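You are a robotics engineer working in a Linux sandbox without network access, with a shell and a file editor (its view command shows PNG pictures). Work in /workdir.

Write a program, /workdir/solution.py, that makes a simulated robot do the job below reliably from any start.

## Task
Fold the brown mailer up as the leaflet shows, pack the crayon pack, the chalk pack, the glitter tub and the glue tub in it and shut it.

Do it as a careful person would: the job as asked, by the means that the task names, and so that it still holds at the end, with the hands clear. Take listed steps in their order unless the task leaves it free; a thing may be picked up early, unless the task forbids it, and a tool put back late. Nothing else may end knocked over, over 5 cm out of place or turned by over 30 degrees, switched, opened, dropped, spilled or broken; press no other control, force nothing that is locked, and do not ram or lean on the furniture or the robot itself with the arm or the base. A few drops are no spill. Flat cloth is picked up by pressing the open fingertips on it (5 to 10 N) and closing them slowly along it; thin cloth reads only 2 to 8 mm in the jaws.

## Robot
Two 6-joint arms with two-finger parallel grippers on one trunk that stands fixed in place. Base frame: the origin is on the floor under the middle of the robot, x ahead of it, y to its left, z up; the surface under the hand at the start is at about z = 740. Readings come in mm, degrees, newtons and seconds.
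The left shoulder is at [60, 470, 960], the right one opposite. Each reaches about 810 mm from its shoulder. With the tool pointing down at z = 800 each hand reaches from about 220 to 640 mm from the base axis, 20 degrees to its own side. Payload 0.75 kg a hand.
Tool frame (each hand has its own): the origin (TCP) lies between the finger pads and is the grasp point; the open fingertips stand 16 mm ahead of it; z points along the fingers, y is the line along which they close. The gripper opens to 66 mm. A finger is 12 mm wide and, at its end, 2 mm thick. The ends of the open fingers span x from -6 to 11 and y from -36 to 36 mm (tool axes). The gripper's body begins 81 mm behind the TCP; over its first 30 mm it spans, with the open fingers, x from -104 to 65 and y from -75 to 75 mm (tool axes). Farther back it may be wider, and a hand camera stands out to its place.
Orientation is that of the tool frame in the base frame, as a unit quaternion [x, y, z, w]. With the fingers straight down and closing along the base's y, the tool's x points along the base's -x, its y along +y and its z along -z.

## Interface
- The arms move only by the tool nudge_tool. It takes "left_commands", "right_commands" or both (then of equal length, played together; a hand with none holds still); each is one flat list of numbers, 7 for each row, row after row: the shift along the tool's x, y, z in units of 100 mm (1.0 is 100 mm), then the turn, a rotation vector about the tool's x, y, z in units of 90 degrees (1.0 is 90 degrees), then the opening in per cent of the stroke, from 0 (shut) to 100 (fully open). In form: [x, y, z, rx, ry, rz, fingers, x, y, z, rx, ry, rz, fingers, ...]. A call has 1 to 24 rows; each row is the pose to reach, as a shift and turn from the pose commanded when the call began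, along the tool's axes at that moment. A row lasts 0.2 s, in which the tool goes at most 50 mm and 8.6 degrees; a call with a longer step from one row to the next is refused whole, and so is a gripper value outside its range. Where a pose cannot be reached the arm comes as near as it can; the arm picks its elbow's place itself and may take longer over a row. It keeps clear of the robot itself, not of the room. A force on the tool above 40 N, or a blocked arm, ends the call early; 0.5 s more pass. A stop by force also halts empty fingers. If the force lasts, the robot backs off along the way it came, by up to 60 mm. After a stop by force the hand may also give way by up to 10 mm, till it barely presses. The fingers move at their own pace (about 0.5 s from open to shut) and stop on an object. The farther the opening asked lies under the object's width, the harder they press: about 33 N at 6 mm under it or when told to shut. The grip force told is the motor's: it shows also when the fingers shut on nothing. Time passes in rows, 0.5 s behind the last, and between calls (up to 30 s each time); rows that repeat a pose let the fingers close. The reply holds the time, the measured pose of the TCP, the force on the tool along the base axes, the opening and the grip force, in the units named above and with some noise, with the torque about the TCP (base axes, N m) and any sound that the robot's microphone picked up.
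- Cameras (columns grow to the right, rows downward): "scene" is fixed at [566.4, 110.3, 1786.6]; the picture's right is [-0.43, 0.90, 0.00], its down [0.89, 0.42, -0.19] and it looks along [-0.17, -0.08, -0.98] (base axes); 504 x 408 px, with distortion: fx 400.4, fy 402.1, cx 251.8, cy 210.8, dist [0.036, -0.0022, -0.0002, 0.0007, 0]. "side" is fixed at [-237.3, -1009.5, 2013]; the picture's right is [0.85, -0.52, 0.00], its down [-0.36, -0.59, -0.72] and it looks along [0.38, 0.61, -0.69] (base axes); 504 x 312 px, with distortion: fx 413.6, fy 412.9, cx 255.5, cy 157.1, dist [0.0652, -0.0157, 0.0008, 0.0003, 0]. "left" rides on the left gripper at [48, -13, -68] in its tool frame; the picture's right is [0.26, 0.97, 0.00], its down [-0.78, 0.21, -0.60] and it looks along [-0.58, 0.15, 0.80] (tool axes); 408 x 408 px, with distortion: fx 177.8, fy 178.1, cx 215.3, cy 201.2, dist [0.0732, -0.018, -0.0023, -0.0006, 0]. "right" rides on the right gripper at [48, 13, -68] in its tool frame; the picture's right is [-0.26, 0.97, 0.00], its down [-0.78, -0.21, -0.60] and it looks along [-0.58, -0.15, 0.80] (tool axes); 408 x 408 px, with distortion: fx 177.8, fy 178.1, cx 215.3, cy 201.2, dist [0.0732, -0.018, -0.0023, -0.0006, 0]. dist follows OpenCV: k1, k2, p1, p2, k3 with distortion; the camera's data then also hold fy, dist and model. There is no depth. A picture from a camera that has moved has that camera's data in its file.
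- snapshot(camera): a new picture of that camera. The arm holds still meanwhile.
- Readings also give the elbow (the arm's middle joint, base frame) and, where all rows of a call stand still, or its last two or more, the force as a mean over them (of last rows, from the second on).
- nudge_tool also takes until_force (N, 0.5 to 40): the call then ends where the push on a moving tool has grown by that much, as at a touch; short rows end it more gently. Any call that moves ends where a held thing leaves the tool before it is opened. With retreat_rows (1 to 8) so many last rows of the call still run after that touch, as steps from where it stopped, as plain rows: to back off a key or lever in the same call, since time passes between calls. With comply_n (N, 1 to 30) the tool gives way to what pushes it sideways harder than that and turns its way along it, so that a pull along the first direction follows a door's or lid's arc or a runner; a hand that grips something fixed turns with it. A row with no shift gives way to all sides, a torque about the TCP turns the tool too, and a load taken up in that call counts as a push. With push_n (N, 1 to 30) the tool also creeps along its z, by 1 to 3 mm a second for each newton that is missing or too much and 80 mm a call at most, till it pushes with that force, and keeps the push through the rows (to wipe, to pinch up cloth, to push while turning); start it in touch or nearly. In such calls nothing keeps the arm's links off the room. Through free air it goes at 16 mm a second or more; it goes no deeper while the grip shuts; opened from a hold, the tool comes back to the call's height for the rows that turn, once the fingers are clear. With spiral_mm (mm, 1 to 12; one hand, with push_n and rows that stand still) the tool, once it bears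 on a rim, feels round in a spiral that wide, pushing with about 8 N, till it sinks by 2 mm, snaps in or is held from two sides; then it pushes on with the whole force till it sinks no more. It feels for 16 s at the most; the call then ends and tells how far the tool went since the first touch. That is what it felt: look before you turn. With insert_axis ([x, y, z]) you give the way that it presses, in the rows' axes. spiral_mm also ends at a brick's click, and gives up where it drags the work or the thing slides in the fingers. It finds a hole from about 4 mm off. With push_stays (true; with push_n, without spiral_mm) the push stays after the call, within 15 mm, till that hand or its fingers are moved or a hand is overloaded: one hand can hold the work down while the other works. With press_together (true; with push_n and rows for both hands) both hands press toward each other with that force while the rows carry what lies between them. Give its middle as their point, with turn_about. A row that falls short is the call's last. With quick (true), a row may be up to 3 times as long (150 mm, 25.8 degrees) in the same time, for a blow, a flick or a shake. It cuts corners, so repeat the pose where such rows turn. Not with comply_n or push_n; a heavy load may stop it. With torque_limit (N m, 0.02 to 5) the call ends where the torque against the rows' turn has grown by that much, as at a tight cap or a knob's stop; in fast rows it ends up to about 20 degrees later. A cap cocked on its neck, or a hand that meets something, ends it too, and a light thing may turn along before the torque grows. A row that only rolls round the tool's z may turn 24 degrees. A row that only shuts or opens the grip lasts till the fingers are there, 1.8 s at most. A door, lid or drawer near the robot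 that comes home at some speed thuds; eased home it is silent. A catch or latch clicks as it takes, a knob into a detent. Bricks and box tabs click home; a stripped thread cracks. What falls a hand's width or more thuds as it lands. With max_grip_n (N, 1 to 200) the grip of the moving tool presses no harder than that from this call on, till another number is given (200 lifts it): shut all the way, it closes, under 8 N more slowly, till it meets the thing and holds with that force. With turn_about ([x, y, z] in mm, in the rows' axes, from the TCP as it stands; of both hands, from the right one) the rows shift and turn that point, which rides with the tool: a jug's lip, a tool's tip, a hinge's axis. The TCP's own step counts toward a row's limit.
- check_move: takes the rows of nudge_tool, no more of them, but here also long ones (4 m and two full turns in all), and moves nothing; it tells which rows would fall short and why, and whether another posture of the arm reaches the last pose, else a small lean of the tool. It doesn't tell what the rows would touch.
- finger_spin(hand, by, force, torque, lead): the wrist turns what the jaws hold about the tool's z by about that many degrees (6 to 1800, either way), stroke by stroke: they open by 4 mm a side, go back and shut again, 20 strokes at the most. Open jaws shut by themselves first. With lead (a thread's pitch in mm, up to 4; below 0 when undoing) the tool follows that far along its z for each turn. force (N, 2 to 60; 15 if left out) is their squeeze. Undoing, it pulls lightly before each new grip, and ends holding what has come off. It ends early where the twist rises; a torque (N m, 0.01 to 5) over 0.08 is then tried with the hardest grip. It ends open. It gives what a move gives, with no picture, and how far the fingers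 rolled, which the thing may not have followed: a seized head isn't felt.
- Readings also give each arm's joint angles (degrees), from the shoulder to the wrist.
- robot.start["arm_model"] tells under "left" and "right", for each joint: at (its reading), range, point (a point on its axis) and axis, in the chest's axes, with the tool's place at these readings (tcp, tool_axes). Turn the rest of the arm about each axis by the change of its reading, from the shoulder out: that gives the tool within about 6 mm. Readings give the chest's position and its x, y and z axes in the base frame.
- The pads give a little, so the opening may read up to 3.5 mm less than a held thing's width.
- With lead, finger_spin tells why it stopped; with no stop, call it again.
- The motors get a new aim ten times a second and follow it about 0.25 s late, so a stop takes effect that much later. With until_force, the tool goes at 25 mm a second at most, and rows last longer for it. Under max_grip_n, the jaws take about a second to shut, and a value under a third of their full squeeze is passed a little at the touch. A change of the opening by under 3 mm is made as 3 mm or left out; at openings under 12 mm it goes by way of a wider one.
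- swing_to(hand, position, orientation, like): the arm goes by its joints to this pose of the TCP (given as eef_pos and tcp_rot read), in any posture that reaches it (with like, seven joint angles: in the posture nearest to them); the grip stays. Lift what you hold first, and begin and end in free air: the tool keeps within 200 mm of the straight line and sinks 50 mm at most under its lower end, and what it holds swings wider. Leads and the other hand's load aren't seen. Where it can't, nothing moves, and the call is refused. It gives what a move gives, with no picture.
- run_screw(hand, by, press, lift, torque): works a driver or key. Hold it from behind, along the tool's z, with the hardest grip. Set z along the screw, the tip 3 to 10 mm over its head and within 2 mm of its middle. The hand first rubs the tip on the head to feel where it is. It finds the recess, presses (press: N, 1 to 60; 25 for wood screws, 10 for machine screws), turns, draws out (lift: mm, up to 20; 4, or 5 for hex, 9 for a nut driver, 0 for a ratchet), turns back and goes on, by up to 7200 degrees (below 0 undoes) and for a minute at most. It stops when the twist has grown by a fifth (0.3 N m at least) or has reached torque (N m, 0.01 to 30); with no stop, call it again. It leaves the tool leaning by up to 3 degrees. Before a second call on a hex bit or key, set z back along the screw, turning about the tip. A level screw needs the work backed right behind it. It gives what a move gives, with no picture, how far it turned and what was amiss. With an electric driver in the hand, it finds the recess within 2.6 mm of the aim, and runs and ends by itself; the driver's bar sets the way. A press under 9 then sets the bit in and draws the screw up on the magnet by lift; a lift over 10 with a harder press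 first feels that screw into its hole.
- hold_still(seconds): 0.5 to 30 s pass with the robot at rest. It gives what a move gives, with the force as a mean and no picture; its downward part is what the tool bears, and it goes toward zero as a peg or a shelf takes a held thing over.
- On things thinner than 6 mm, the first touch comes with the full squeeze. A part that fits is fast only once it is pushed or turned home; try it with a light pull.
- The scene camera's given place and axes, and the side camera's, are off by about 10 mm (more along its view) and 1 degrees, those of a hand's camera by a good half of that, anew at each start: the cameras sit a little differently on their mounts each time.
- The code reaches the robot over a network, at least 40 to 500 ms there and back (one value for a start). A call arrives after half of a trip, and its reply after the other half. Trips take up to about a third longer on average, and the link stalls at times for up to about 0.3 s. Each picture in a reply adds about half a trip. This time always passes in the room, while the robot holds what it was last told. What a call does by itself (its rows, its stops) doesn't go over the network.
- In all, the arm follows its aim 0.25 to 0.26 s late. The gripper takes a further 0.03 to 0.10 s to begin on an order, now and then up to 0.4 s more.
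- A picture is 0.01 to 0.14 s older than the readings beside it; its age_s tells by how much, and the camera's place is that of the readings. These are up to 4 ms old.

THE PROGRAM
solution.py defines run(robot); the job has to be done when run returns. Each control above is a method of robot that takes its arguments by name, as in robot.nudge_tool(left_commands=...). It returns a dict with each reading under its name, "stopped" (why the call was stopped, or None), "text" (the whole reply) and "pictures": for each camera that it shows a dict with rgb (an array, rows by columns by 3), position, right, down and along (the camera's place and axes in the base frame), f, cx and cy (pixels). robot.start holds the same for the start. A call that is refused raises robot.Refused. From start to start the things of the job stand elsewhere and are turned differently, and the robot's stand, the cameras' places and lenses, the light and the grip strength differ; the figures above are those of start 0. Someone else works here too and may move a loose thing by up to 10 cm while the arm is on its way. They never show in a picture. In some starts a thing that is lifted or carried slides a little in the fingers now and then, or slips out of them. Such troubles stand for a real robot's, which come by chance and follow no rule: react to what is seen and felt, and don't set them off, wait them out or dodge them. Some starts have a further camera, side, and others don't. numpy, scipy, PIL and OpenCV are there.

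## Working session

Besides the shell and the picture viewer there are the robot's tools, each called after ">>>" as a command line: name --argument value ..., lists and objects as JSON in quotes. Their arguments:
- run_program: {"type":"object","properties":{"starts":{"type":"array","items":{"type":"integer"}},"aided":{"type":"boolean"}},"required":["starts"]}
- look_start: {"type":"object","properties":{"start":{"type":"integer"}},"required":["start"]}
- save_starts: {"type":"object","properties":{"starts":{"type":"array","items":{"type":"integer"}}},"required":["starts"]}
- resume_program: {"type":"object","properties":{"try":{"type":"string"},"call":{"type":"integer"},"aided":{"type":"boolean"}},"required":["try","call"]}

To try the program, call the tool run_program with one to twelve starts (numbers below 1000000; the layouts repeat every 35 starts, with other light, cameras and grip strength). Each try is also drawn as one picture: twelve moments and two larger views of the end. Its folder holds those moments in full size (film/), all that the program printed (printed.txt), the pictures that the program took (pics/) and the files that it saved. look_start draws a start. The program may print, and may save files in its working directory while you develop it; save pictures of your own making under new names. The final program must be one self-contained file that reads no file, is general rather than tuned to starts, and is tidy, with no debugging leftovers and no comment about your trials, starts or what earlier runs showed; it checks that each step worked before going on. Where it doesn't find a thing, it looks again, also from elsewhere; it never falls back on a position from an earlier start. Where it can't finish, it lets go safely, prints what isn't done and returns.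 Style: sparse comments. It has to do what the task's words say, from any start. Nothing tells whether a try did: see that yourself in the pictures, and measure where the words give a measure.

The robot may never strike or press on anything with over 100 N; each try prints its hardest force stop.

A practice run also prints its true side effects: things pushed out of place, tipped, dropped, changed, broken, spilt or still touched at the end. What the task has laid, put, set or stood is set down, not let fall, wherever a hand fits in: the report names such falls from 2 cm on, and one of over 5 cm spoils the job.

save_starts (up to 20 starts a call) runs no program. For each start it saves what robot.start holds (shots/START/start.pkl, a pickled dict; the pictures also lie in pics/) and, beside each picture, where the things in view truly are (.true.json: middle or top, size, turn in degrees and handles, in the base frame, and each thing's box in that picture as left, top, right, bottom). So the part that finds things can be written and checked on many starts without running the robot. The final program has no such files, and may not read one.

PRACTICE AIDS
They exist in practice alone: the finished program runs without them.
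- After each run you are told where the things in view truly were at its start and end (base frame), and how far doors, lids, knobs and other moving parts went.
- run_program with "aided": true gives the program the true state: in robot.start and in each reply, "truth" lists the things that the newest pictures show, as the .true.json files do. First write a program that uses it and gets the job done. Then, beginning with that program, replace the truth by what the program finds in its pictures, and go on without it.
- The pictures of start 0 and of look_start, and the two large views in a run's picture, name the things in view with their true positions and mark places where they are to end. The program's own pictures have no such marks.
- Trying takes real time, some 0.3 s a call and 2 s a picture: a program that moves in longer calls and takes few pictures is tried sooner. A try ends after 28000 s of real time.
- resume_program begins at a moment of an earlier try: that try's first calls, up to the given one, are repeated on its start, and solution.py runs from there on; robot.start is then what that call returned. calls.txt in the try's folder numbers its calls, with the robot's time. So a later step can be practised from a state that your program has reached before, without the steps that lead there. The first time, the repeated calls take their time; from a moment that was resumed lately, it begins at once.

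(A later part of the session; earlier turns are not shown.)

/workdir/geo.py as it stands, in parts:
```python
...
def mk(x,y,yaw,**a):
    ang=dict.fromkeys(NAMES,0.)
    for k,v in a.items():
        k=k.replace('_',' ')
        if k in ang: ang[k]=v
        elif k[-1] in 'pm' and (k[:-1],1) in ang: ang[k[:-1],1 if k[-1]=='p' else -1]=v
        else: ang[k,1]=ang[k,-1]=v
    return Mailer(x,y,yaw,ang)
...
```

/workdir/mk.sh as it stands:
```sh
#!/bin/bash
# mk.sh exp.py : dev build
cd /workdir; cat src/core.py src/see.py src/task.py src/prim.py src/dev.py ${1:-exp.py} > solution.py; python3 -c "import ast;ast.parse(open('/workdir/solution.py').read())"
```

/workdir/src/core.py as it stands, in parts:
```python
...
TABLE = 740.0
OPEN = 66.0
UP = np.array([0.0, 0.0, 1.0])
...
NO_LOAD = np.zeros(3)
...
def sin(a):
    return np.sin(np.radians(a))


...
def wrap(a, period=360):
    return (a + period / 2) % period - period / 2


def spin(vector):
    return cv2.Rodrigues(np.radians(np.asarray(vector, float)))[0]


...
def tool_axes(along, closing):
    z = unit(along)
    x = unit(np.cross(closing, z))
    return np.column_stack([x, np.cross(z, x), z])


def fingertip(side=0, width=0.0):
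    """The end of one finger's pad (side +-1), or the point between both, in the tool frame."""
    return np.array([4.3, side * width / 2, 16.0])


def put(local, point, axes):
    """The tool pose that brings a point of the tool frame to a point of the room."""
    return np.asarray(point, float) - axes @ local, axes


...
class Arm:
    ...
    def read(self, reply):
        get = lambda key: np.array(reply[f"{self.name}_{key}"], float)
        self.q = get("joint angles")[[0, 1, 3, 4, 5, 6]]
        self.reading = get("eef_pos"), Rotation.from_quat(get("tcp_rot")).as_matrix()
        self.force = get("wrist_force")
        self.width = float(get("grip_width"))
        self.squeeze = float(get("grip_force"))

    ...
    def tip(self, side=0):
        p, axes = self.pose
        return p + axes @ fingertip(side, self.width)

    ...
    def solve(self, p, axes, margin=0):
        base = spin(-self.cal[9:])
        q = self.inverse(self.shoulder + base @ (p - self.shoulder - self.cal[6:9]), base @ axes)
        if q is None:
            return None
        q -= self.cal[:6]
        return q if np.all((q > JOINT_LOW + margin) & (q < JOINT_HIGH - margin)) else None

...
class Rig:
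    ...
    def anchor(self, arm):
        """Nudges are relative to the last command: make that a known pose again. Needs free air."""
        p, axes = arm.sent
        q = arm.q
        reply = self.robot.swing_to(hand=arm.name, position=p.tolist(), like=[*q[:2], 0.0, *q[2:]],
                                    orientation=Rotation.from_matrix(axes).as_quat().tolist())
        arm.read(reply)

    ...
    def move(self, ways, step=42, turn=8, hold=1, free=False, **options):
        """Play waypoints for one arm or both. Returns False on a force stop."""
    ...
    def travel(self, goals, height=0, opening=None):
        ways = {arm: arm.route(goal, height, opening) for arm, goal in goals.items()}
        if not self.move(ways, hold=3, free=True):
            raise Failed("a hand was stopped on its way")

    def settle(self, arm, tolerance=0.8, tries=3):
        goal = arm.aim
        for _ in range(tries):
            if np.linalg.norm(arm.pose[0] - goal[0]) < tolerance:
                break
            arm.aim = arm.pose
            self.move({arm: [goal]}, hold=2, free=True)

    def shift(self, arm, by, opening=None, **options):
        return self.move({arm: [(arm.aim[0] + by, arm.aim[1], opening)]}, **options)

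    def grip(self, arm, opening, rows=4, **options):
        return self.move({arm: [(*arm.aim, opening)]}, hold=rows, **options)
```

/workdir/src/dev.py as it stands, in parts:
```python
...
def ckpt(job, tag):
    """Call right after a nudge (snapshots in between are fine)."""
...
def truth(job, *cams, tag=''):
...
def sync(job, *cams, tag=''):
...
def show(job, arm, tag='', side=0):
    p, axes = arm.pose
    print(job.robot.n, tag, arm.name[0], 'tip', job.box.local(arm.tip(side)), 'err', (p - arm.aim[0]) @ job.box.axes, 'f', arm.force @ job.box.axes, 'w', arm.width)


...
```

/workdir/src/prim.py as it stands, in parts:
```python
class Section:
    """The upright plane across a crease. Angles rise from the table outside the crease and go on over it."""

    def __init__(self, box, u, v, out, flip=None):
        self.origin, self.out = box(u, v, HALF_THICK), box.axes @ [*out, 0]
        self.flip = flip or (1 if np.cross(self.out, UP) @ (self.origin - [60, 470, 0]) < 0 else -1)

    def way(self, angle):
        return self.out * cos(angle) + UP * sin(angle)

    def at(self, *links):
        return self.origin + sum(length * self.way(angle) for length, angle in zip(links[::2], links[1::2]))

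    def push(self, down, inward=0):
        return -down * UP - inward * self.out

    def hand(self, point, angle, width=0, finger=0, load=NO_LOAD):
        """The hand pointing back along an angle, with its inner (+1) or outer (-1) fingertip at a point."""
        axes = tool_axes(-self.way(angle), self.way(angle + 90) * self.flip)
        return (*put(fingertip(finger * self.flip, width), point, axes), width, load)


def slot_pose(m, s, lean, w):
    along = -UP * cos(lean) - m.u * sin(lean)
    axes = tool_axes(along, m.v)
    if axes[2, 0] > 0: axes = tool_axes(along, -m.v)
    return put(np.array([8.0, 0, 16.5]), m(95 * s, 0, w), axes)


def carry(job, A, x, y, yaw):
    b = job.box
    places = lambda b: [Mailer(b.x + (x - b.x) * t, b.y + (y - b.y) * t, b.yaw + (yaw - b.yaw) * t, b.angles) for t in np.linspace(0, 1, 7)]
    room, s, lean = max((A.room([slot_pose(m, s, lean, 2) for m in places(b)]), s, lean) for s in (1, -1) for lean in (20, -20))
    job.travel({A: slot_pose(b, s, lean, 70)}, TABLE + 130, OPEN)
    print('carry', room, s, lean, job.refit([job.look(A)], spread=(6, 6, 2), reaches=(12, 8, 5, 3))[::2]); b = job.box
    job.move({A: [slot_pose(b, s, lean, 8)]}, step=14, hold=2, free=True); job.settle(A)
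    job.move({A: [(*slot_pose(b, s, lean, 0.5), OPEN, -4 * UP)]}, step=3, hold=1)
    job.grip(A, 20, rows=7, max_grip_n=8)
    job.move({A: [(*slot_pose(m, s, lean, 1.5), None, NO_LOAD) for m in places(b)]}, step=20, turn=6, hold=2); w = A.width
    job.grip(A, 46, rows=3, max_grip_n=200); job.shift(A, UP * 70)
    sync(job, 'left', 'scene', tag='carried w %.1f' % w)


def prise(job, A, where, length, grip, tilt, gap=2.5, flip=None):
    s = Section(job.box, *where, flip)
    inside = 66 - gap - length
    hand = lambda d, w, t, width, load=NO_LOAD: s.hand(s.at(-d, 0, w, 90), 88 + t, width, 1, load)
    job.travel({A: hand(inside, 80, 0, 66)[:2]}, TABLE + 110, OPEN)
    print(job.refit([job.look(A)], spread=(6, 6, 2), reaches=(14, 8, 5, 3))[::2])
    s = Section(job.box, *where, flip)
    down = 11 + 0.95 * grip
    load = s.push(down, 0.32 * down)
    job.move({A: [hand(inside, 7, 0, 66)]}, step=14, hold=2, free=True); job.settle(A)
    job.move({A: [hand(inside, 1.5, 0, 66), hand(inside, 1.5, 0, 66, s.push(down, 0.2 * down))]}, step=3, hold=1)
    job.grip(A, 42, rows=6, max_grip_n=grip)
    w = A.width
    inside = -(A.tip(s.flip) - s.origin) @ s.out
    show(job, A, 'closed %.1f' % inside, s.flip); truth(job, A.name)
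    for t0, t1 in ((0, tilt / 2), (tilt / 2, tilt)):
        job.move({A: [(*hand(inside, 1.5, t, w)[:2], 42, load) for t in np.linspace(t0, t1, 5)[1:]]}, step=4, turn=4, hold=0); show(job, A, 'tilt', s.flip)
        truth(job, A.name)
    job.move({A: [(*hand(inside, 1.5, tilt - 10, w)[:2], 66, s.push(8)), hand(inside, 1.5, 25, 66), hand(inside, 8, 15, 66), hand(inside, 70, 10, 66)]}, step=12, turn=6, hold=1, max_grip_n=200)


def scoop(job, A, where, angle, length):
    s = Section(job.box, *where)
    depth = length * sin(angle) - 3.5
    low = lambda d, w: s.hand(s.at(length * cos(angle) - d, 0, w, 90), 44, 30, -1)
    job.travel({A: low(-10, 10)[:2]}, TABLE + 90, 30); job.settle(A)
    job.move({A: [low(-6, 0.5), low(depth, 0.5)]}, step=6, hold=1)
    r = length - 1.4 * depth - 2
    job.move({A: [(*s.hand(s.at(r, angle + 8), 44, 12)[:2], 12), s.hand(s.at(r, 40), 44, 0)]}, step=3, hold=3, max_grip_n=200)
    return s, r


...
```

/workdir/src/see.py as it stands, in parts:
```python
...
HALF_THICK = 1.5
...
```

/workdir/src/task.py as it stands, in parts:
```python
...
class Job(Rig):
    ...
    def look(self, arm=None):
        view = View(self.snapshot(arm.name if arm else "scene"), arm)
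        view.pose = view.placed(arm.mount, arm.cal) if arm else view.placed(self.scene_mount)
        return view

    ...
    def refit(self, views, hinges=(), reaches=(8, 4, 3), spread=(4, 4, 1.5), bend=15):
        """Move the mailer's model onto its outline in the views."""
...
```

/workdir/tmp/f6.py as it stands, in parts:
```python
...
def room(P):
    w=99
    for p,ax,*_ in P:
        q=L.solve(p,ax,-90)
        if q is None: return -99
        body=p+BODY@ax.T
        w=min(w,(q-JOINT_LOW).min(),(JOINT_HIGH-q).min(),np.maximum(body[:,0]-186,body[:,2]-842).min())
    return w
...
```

```bash
cd /workdir && python3 - <<'EOF'
s=open('src/prim.py').read()
s=s.replace('''    def __init__(self, box, u, v, out, flip=None):
        self.origin, self.out = box(u, v, HALF_THICK), box.axes @ [*out, 0]
''','''    def __init__(self, box, u, v, out, flip=None, lean=0):
        self.origin, self.out, self.lean = box(u, v, HALF_THICK), box.axes @ [*out, 0], lean
''')
s=s.replace('''        axes = tool_axes(-self.way(angle), self.way(angle + 90) * self.flip)
        return (*put(fingertip(finger * self.flip, width), point, axes), width, load)''','''        axes = tool_axes(-self.way(angle), self.way(angle + 90) * self.flip) @ spin([0, self.lean, 0])
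        point = point + 4 * sin(abs(self.lean)) * self.way(angle)
        return (*put(fingertip(finger * self.flip, width), point, axes), width, load)''')
a=s.index('def prise'); b=s.index('def scoop')
s=s[:a]+'''def prise(job, A, where, length, grip, tilt, gap=2.5, flip=None, look=True):
    s = Section(job.box, *where, flip)
    inside = 66 - gap - length
    hand = lambda d, w, t, width, load=NO_LOAD: s.hand(s.at(-d, 0, w, 90), 88 + t, width, 1, load)
    job.travel({A: hand(inside, 80, 0, 66)[:2]}, TABLE + 110, OPEN)
    if look: print(job.refit([job.look(A)], spread=(6, 6, 2), reaches=(14, 8, 5, 3))[::2])
    s = Section(job.box, *where, flip)
    down = 11 + 0.95 * grip
    load = s.push(down, 0.2 * down)
    job.move({A: [hand(inside, 7, 0, 66)]}, step=14, hold=2, free=True); job.settle(A)
    job.move({A: [hand(inside, 1.5, 0, 66), hand(inside, 1.5, 0, 66, load)]}, step=3, hold=1)
    job.grip(A, 42, rows=6, max_grip_n=grip)
    w = A.width
    inside = -(A.tip(s.flip) - s.origin) @ s.out
    show(job, A, 'closed %.1f' % inside, s.flip)
    job.move({A: [(*hand(inside, 1.5, t, w)[:2], 42, load) for t in np.linspace(0, tilt, 8)[1:]]}, step=4, turn=4, hold=0); show(job, A, 'tilt', s.flip)
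    truth(job, A.name)
    job.move({A: [(*hand(inside, 1.5, t, w)[:2], 42, s.push(down * f)) for t, f in ((tilt * 0.75, 0.9), (tilt * 0.5, 0.6))]}, step=6, turn=6, hold=0)
    job.move({A: [hand(inside, 1.5, tilt * 0.45, 66, s.push(6)), hand(inside, 1.5, tilt * 0.4, 66, s.push(3)), hand(inside, 8, 10, 66), hand(inside, 70, 5, 66)]}, step=12, turn=6, hold=1, max_grip_n=200)


def clasp(job, A, s, grip=20, down=12):
    """Close the upright hand on a flap that stands a little off the table, which stands it up between the fingers."""
    hand = lambda w, width, load=NO_LOAD: s.hand(s.at(-2, 0, w, 90), 88 if width > 20 else 90, width, 1, load)
    job.travel({A: hand(45, 66)[:2]}, 0, OPEN)
    job.move({A: [hand(7, 66)]}, step=14, hold=2, free=True); job.settle(A)
    job.move({A: [hand(1.5, 66), hand(1.5, 66, s.push(down))]}, step=3, hold=0)
    job.move({A: [hand(1.5, w, s.push(down)) for w in (62, 58, 54, 48, 42, 36, 30, 24, 18, 13)]}, hold=0, max_grip_n=grip); show(job, A, 'closing', s.flip); truth(job, A.name)
    job.move({A: [(*hand(1.5, 3)[:2], 0, s.push(down))]}, hold=3, max_grip_n=200); show(job, A, 'clasped', s.flip); truth(job, A.name)


'''+s[b:]
open('src/prim.py','w').write(s)
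EOF
cat > exp.py <<'EOF'


ROLL = ((15, 100, 2, 0), (30, 113, 2, 0), (45, 128, 3, 0), (60, 144, 5, 1), (70, 152, 9, 2), (80, 159, 13, 3), (90, 162, 14, 3),
        (100, 162, 14, 2), (110, 161, 14, 1), (120, 161, 14, 0), (130, 161, 14, 0), (140, 161, 14, 0), (148, 162, 14, 0))


def roll_poses(box, flip, lean, slide, after):
    s = Section(box, 0, 61.5, (0, -1), flip, lean)
    hand = lambda floor, angle, out, load=NO_LOAD: s.hand(s.at(out, 0, 123, floor, 2, angle), angle, 0, 0, load)
    up = [hand(a, t, slide * min(1, a / 45), s.push(n, h)) for a, t, n, h in ROLL]
    down = [hand(a, t, slide, s.push(n)) for a, t, n in ((135, 160, 10), (120, 155, 7), (105, 146, 5), (90, 132, 3), (80, 122, 1))]
    down += [hand(a, t, after + (slide - after) * f) for a, t, f in ((60, 108, 0.9), (40, 96, 0.7), (20, 90, 0.35), (0, 90, 0))]
    return up, down


def experiment(job, tag):
    L, R = job.arms
    job.anchor(L)
    sync(job)
    flip, lean = -1, 18
    if tag == 'carried':
        carry(job, L, 420, 350, 90); ckpt(job, 'at C')
    if tag in ('carried', 'at C'):
        prise(job, L, (0, -61.5, (0, -1)), 51.5, 11, 50, gap=5, flip=flip)
        sync(job, 'left', tag='set')
        clasp(job, L, Section(job.box, 0, -61.5, (0, -1), flip, lean))
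        sync(job, 'left'); ckpt(job, 'clasped')
    up, down = roll_poses(job.box, flip, lean, 160, 20)
    print(L.room(up + down))
    for part in (up[:2], up[2:4], up[4:6], up[6:9], up[9:]):
        job.move({L: part}, step=22, turn=5, hold=1); show(job, L); truth(job, 'scene')
    job.move({L: down[:5]}, step=22, turn=5, hold=1); truth(job, 'scene')
    job.move({L: down[5:]}, step=22, turn=5, hold=2); sync(job, 'scene', 'left'); ckpt(job, 'rolled')
EOF
./mk.sh; cat > tmp/chk.py <<'EOF'
exec(open('geo.py').read())
for x,y,yaw in ((420,350,90),(420,370,90),(420,330,90),(420,350,95)):
  for slide in (120,140,160):
    b=mk(x,y,yaw); up,down=roll_poses(b,-1,18,slide,20); Q=np.array([L.solve(*p[:2],-50) for p in up+down])
    S=Section(b,0,-61.5,(0,-1),-1); S2=Section(mk(x+20,y,yaw),0,-61.5,(0,-1),-1,18)
    print(x,y,yaw,slide,[round(L.room([p])) for p in up+down],Q[:,4].min().round(),L.room([S.hand(S.at(-10,0),88+t,62,1) for t in (0,25,50)]).round(),L.room([S2.hand(S2.at(0,0),t) for t in (90,110,130)]))
EOF
python3 tmp/chk.py
```

```text
420 350 90 120 [32, 36, 32, 36, 43, 44, 41, 37, 35, 32, 29, 14, -3, 25, 33, 39, 35, 37, 41, 31, 26, 25] 38.0 10.0 25.205054207213323
420 350 90 140 [31, 34, 33, 35, 42, 42, 42, 41, 38, 35, 33, 21, 4, 31, 36, 42, 34, 38, 38, 28, 25, 25] 39.0 10.0 25.205054207213323
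420 350 90 160 [30, 32, 33, 34, 40, 40, 41, 42, 41, 38, 36, 22, 11, 33, 39, 40, 34, 38, 36, 26, 24, 25] 39.0 10.0 25.205054207213323
420 370 90 120 [33, 37, 30, 34, 42, 42, 38, 35, 32, 29, 27, 14, -3, 25, 30, 37, 33, 35, 42, 32, 27, 27] 36.0 9.0 26.32411751556654
420 370 90 140 [32, 35, 31, 33, 41, 43, 42, 38, 35, 32, 30, 21, 4, 29, 33, 40, 32, 35, 40, 30, 26, 27] 37.0 9.0 26.32411751556654
420 370 90 160 [31, 33, 31, 32, 39, 41, 42, 41, 38, 35, 33, 22, 11, 32, 36, 39, 32, 36, 37, 27, 25, 27] 37.0 9.0 26.32411751556654
420 330 90 120 [30, 35, 34, 37, 43, 42, 42, 40, 38, 35, 29, 14, -3, 25, 36, 42, 37, 39, 40, 29, 25, 24] 40.0 12.0 23.945120114292564
420 330 90 140 [29, 33, 35, 36, 41, 41, 41, 42, 41, 38, 36, 21, 4, 31, 39, 43, 37, 40, 37, 27, 23, 24] 41.0 12.0 23.945120114292564
420 330 90 160 [29, 31, 32, 35, 39, 39, 40, 41, 42, 41, 37, 22, 11, 33, 42, 42, 36, 40, 34, 24, 22, 24] 41.0 12.0 23.945120114292564
420 350 95 120 [31, 35, 35, 39, 43, 43, 43, 40, 38, 36, 29, 14, 2, 25, 36, 42, 39, 41, 41, 30, 26, 25] 41.0 12.0 24.711977728744145
420 350 95 140 [30, 34, 36, 38, 41, 41, 41, 42, 41, 38, 36, 21, 4, 33, 39, 45, 38, 41, 38, 28, 25, 25] 42.0 12.0 24.711977728744145
420 350 95 160 [29, 32, 33, 37, 40, 40, 40, 41, 42, 41, 39, 26, 16, 34, 42, 43, 37, 41, 35, 26, 23, 25] 42.0 12.0 24.711977728744145
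```

>>> resume_program --try "030_start27" --call 63 --aided true

```text
start 27: the program ran to its end; ended at 186 s after 24 calls; force stops 0; side effects: kit box is still touched; kit box front is still touched; picture: runs/033_start27/film.png
truly, at the start (base frame, mm): brown mailer middle [369.0, 146.0, 741.0], turned -89.0 degrees; crayon pack middle [561.0, -310.0, 753.0], turned -171.0 degrees; brown mailer inside top [373.0, 146.0, 743.0], turned -89.0 degrees; chalk pack middle [481.0, -317.0, 753.0], turned -176.0 degrees; glitter tub middle [551.0, -210.0, 756.0], turned -174.0 degrees; glue tub middle [472.0, -218.0, 756.0], turned -174.0 degrees; brown mailer right outer wall middle [371.0, 11.0, 741.0], turned to 0.0 degrees (shut 90.0, open 0.0); brown mailer right wall top middle [372.0, -23.0, 741.0], turned to 0.0 degrees (shut 90.0, open 0.0); brown mailer right front ear middle [280.0, 17.0, 741.0], turned to -0.0 degrees (shut 90.0, open 0.0); brown mailer right inner wall middle [373.0, -58.0, 741.0], turned to 0.0 degrees (shut 90.0, open 0.0); brown mailer right back ear middle [463.0, 21.0, 741.0], turned to 0.0 degrees (shut 90.0, open 0.0); brown mailer front wall middle [276.0, 145.0, 741.0], turned to 0.0 degrees (shut 90.0, open 0.0); brown mailer back wall middle [462.0, 148.0, 741.0], turned to -0.0 degrees (shut 90.0, open 0.0); brown mailer right lid wing middle [556.0, 34.0, 741.0], turned to 0.0 degrees (shut 90.0, open 0.0); brown mailer lid middle [553.0, 150.0, 741.0], turned to -0.0 degrees (shut 90.0, open 0.0); brown mailer left outer wall middle [366.0, 281.0, 741.0], turned to 0.0 degrees (shut 90.0, open 0.0)
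truly, at the end (base frame, mm): brown mailer middle [381.0, 327.0, 742.0], turned 31.0 degrees; crayon pack middle [561.0, -310.0, 753.0], turned -171.0 degrees; brown mailer inside top [379.0, 331.0, 743.0], turned 31.0 degrees; chalk pack middle [481.0, -317.0, 753.0], turned -176.0 degrees; glitter tub middle [551.0, -210.0, 756.0], turned -174.0 degrees; glue tub middle [472.0, -218.0, 756.0], turned -174.0 degrees; brown mailer front wall middle [428.0, 247.0, 741.0], turned to 0.0 degrees (shut 90.0, open 0.0); brown mailer left front ear middle [318.0, 183.0, 742.0], turned to 0.2 degrees (shut 90.0, open 0.0); brown mailer right front ear middle [537.0, 313.0, 741.0], turned to 0.0 degrees (shut 90.0, open 0.0); brown mailer left outer wall middle [265.0, 259.0, 742.0], turned to 0.2 degrees (shut 90.0, open 0.0); brown mailer right outer wall middle [497.0, 396.0, 742.0], turned to 0.0 degrees (shut 90.0, open 0.0); brown mailer back wall middle [333.0, 407.0, 742.0], turned to -0.0 degrees (shut 90.0, open 0.0); brown mailer left wall top middle [235.0, 241.0, 742.0], turned to 0.0 degrees (shut 90.0, open 0.0); brown mailer right wall top middle [527.0, 414.0, 742.0], turned to -0.0 degrees (shut 90.0, open 0.0); brown mailer left back ear middle [224.0, 341.0, 742.0], turned to 0.5 degrees (shut 90.0, open 0.0); brown mailer left inner wall middle [205.0, 223.0, 742.0], turned to 0.0 degrees (shut 90.0, open 0.0)
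truly, parts that move: brown mailer right outer wall turns from 90 (shut) to 0 (open) degrees: 0 at the start, 0 to 0 on the way, 0 at the end; brown mailer right wall top turns from 90 (shut) to 0 (open) degrees: 0 at the start, 0 to 0 on the way, -0 at the end; brown mailer right front ear turns from 90 (shut) to 0 (open) degrees: -0 at the start, -0 to -0 on the way, 0 at the end; brown mailer right inner wall turns from 90 (shut) to 0 (open) degrees: 0 at the start, 0 to 0 on the way, -0 at the end; brown mailer right back ear turns from 90 (shut) to 0 (open) degrees: 0 at the start, 0 to 0 on the way, 0 at the end; brown mailer front wall turns from 90 (shut) to 0 (open) degrees: 0 at the start, 0 to 0 on the way, 0 at the end; brown mailer back wall turns from 90 (shut) to 0 (open) degrees: -0 at the start, -0 to -0 on the way, -0 at the end; brown mailer right lid wing turns from 90 (shut) to 0 (open) degrees: 0 at the start, 0 to 0 on the way, 0 at the end
resumed carried gap 0.4
65   | [364.0, 299.0, 742.0] -17.0 0
carry 12.274170432878623 1 -20 (array([ 0.4,  1.8, -0.3]), np.int64(51))
77 carried w 21.6  | [381.0, 327.0, 742.0] 31.0 0
CKPT at C call 78 t 161
(array([-1.5, -0.6, -0.6]), np.int64(43))
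87 closed 10.0 l tip [  0.9 -51.5   1.5] err [ 1.6  2.  -1.7] f [ 0.3 -4.2 27.9] w 62.8
09, in prise
    job.move({A: [(*hand(inside, 1.5, t, w)[:2], 42, load) for t in np.linspace(0, tilt, 8)[1:]]}, step=4, turn=4, hold=0); show(job, A, 'tilt', s.flip)
    ~~~~~~~~^^^^^^^^^^^^^^^^^^^^^^^^^^^^^^^^^^^^^^^^^^^^^^^^^^^^^^^^^^^^^^^^^^^^^^^^^^^^^^^^^^^^^^^^^^^^^^^^^^^^^^^^^^^^^^
  File "solution.py", line 950, in logged_move
    ok = _move(job, ways, **kw)
  File "solution.py", line 279, in move
    orders = {arm: self.within_limits(arm, rows[arm]) for arm in rows}
                   ~~~~~~~~~~~~~~~~~~^^^^^^^^^^^^^^^^
  File "solution.py", line 302, in within_limits
    for row, (p, axes, opening, drag) in zip(rows, arm.commands(rows)):
                                                   ~~~~~~~~~~~~^^^^^^
  File "solution.py", line 188, in commands
    raise Failed(f"the {self.name} hand cannot reach {np.round(p)}")
<run_path>.Failed: the left hand cannot reach [415. 264. 771.]
```

```bash
cd /workdir && ls runs/033*/ runs/033*/film runs/033*/pics; tail -26 runs/033*/calls.txt | cut -c1-200
```

```text
runs/033_start27/:
calls.txt
ck_000160.70_1698.pkl
film
film.png
log.pkl
moves.pkl
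pics
printed.txt
solution.py

runs/033_start27/film:
00_133s.png
01_135s.png
02_135s.png
03_142s.png
04_151s.png
05_159s.png
06_159s.png
07_160s.png
08_170s.png
09_186s.png
10_186s.png
11_186s.png

runs/033_start27/pics:
089_scene.json
089_scene.png
091_left.json
091_left.png
103_left.json
103_left.png
104_scene.json
104_scene.png
109_left.json
109_left.png
62 133.1 s snapshot
63 134.0 s nudge_tool
64 134.9 s swing_to
65 135.1 s snapshot
66 137.4 s nudge_tool
67 137.6 s snapshot
68 139.7 s nudge_tool
69 141.0 s nudge_tool
70 142.2 s nudge_tool
71 143.7 s nudge_tool
72 150.8 s nudge_tool
73 155.7 s nudge_tool
74 158.2 s nudge_tool
75 159.4 s nudge_tool
76 159.6 s snapshot
77 159.8 s snapshot
78 160.7 s nudge_tool
79 165.7 s nudge_tool
80 170.5 s nudge_tool
81 170.7 s snapshot
82 173.0 s nudge_tool
83 174.3 s nudge_tool
84 175.6 s nudge_tool
85 176.9 s nudge_tool
86 179.2 s nudge_tool
87 186.0 s nudge_tool
```

View /workdir/runs/033_start27/film.png

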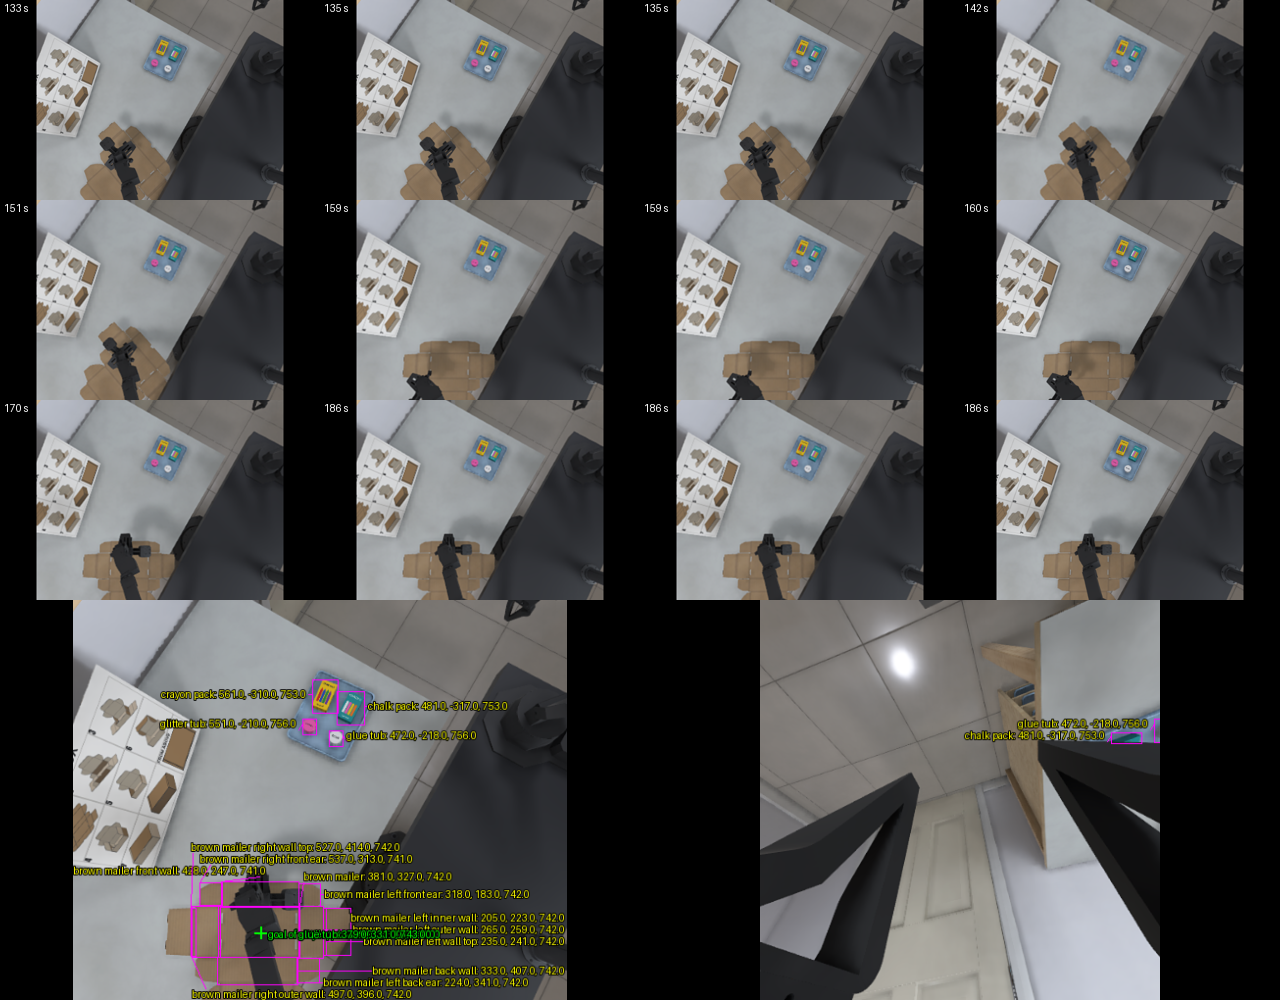

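```bash
cd /workdir && python3 - <<'EOF'
s=open('src/prim.py').read()
s=s.replace("""    job.grip(A, 20, rows=7, max_grip_n=8)
    job.move({A: [(*slot_pose(m, s, lean, 1.5), None, NO_LOAD) for m in places(b)]}, step=20, turn=6, hold=2); w = A.width
    job.grip(A, 46, rows=3, max_grip_n=200); job.shift(A, UP * 70)
    sync(job, 'left', 'scene', tag='carried w %.1f' % w)
""","""    job.grip(A, 20, rows=2, max_grip_n=12); w0 = A.width
    job.move({A: [(*slot_pose(m, s, lean, 0), None, -6 * UP) for m in places(b)]}, step=20, turn=6, hold=2); w = A.width
    job.grip(A, 46, rows=2, max_grip_n=200); job.move({A: [(A.aim[0] + UP * 70, A.aim[1], None, NO_LOAD)]})
    sync(job, 'left', 'scene', tag='carried w %.1f %.1f' % (w0, w))
    if abs(wrap(job.box.yaw - yaw)) > 6: carry(job, A, x, y, yaw)
""")
open('src/prim.py','w').write(s)
EOF
./mk.sh
```

```text
(no output)
```

>>> resume_program --try "030_start27" --call 63 --aided true

```text
start 27: the program ran to its end; ended at 399 s after 154 calls; force stops 7, the hardest at 40 N; side effects: kit box front is still touched; picture: runs/034_start27/film.png
truly, at the start (base frame, mm): brown mailer middle [369.0, 146.0, 741.0], turned -89.0 degrees; crayon pack middle [561.0, -310.0, 753.0], turned -171.0 degrees; brown mailer inside top [373.0, 146.0, 743.0], turned -89.0 degrees; chalk pack middle [481.0, -317.0, 753.0], turned -176.0 degrees; glitter tub middle [551.0, -210.0, 756.0], turned -174.0 degrees; glue tub middle [472.0, -218.0, 756.0], turned -174.0 degrees; brown mailer right outer wall middle [371.0, 11.0, 741.0], turned to 0.0 degrees (shut 90.0, open 0.0); brown mailer right wall top middle [372.0, -23.0, 741.0], turned to 0.0 degrees (shut 90.0, open 0.0); brown mailer right front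 ear middle [280.0, 17.0, 741.0], turned to -0.0 degrees (shut 90.0, open 0.0); brown mailer right inner wall middle [373.0, -58.0, 741.0], turned to 0.0 degrees (shut 90.0, open 0.0); brown mailer right back ear middle [463.0, 21.0, 741.0], turned to 0.0 degrees (shut 90.0, open 0.0); brown mailer front wall middle [276.0, 145.0, 741.0], turned to 0.0 degrees (shut 90.0, open 0.0); brown mailer back wall middle [462.0, 148.0, 741.0], turned to -0.0 degrees (shut 90.0, open 0.0); brown mailer right lid wing middle [556.0, 34.0, 741.0], turned to 0.0 degrees (shut 90.0, open 0.0); brown mailer lid middle [553.0, 150.0, 741.0], turned to -0.0 degrees (shut 90.0, open 0.0); brown mailer left outer wall middle [366.0, 281.0, 741.0], turned to 0.0 degrees (shut 90.0, open 0.0)
truly, at the end (base frame, mm): brown mailer middle [447.0, 353.0, 742.0], turned 88.0 degrees; crayon pack middle [561.0, -310.0, 753.0], turned -171.0 degrees; brown mailer inside top [443.0, 353.0, 743.0], turned 88.0 degrees; chalk pack middle [481.0, -317.0, 753.0], turned -176.0 degrees; glitter tub middle [551.0, -210.0, 756.0], turned -174.0 degrees; glue tub middle [472.0, -218.0, 756.0], turned -174.0 degrees; brown mailer front wall middle [499.0, 351.0, 771.0], turned to 107.8 degrees (shut 90.0, open 0.0); brown mailer left front ear middle [495.0, 224.0, 770.0], turned to -1.2 degrees (shut 90.0, open 0.0); brown mailer right front ear middle [505.0, 479.0, 770.0], turned to -1.2 degrees (shut 90.0, open 0.0); brown mailer left outer wall middle [442.0, 218.0, 742.0], turned to 0.1 degrees (shut 90.0, open 0.0); brown mailer back wall middle [354.0, 357.0, 742.0], turned to -0.0 degrees (shut 90.0, open 0.0); brown mailer right outer wall middle [452.0, 488.0, 742.0], turned to 0.5 degrees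 (shut 90.0, open 0.0); brown mailer left wall top middle [441.0, 183.0, 742.0], turned to 0.0 degrees (shut 90.0, open 0.0); brown mailer left back ear middle [351.0, 229.0, 742.0], turned to 0.3 degrees (shut 90.0, open 0.0); brown mailer right wall top middle [454.0, 523.0, 742.0], turned to 0.0 degrees (shut 90.0, open 0.0); brown mailer right back ear middle [360.0, 484.0, 742.0], turned to 0.0 degrees (shut 90.0, open 0.0)
truly, parts that move: brown mailer right outer wall turns from 90 (shut) to 0 (open) degrees: 0 at the start, -1.3 to 0.5 on the way, 0.5 at the end; brown mailer right wall top turns from 90 (shut) to 0 (open) degrees: 0 at the start, 0 to 0 on the way, 0 at the end; brown mailer right front ear turns from 90 (shut) to 0 (open) degrees: -0 at the start, -3.7 to -0 on the way, -1.2 at the end; brown mailer right inner wall turns from 90 (shut) to 0 (open) degrees: 0 at the start, 0 to 0 on the way, 0 at the end; brown mailer right back ear turns from 90 (shut) to 0 (open) degrees: 0 at the start, 0 to 0 on the way, 0 at the end; brown mailer front wall turns from 90 (shut) to 0 (open) degrees: 0 at the start, 0 to 138.1 on the way, 107.8 at the end; brown mailer back wall turns from 90 (shut) to 0 (open) degrees: -0 at the start, -0 to 8.3 on the way, -0 at the end; brown mailer right lid wing turns from 90 (shut) to 0 (open) degrees: 0 at the start, 0 to 0 on the way, 0 at the end
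assed its limit at 40 N (the readings are from after the 
135 carried w 44.5 41.2  | [344.0, 376.0, 742.0] 31.0 0
carry 22.248298941150438 -1 20 (array([-2.2, -2.9, -0.4]), np.int64(10))
STOP 141 stopped in row 4 (left hand): the force on the tool passed its limit at 40 N (the readings are from after the 
145 carried w 42.7 38.3  | [349.0, 373.0, 742.0] 35.0 0
carry 25.47422880642671 -1 20 (array([-1.8, -2.6, -0.4]), np.int64(16))
STOP 154 stopped in row 6 (left hand): the force on the tool passed its limit at 40 N (the readings are from after the 
158 carried w 40.0 38.2  | [366.0, 365.0, 742.0] 47.0 0
carry 30.083206024244724 -1 20 (array([-2.2, -2.4, -0.3]), np.int64(28))
STOP 164 stopped in row 11 (left hand): the force on the tool passed its limit at 40 N (the readings are from after the
168 carried w 43.6 38.2  | [398.0, 349.0, 742.0] 73.0 0
carry 36.29566075035139 1 20 (array([-1.5,  2.3,  0.1]), np.int64(48))
179 carried w 38.2 38.2  | [417.0, 347.0, 742.0] 89.0 0
CKPT at C call 180 t 344
(array([-1.2,  0.9, -0.1]), np.int64(20))
187 closed 11.7 l tip [  0.5 -49.8   1.4] err [ 0.8  2.8 -1.8] f [ -2.  -12.3  26.3] w 64.4
188 tilt l tip [ -0.  -47.1   2.7] err [ 0.2  8.6 -8.4] f [-1.1 -2.6 22.8] w 42.8
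189  fw=14 | [405.0, 348.0, 742.0] 90.0 0
192 set fw=14 | [408.0, 349.0, 742.0] 90.0 0
196 closing l tip [  1.1 -54.7  11.1] err [ 0.9 -7.8  7.3] f [ -3.9 -13.4  11.9] w 38.9
197  fw=25 | [385.0, 353.0, 742.0] 89.0 0
198 clasped l tip [  0.3 -58.2  16.6] err [  0.2 -11.7  13. ] f [ -3.1 -12.3  18.8] w 30.2
199  fw=31 | [383.0, 353.0, 742.0] 88.0 0
200  fw=31 | [383.0, 353.0, 742.0] 88.0 0
CKPT clasped call 201 t 380
-3.1236348011155997
202  l tip [  -1.2 -147.6   60.7] err [-1.1  2.7 -5.2] f [ -4.9 -10.4  -5.4] w 2.5
203  fw=99 bw=4 | [483.0, 350.0, 749.0] 86.0 5
204  l tip [  -0.1 -153.2   99.7] err [ 0.   3.9 -9.8] f [-4.6 -8.6 -7. ] w 2.5
205  fw=118 bw=8 | [514.0, 349.0, 787.0] 87.0 19
206  l tip [   1.8 -108.   105.9] err [  1.8   8.5 -17. ] f [-0.2 -1.4  4.4] w 2.3
207  fw=128 bw=7 | [477.0, 353.0, 799.0] 87.0 22
208  l tip [  3.2 -48.4 104.2] err [  3.2   4.8 -13.3] f [-3.8 -5.4 -9.4] w 2.5
209  fw=130 bw=6 | [420.0, 356.0, 799.0] 87.0 23
210  l tip [ 1.8  9.9 60.1] err [ 1.8  0.8 -7.1] f [-2.1 -3.4  5.4] w 2.7
211  row=-1 rfe=-4 fw=138 bw=8 low=-1 lfe=-4 | [358.0, 357.0, 763.0] 87.0 14
213  row=-1 rfe=-1 fw=101 bw=4 low=-1 lfe=-1 | [466.0, 352.0, 802.0] 87.0 18
216  rfe=-1 fw=108 lfe=-1 | [447.0, 353.0, 742.0] 88.0 0
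CKPT rolled call 217 t 399
```

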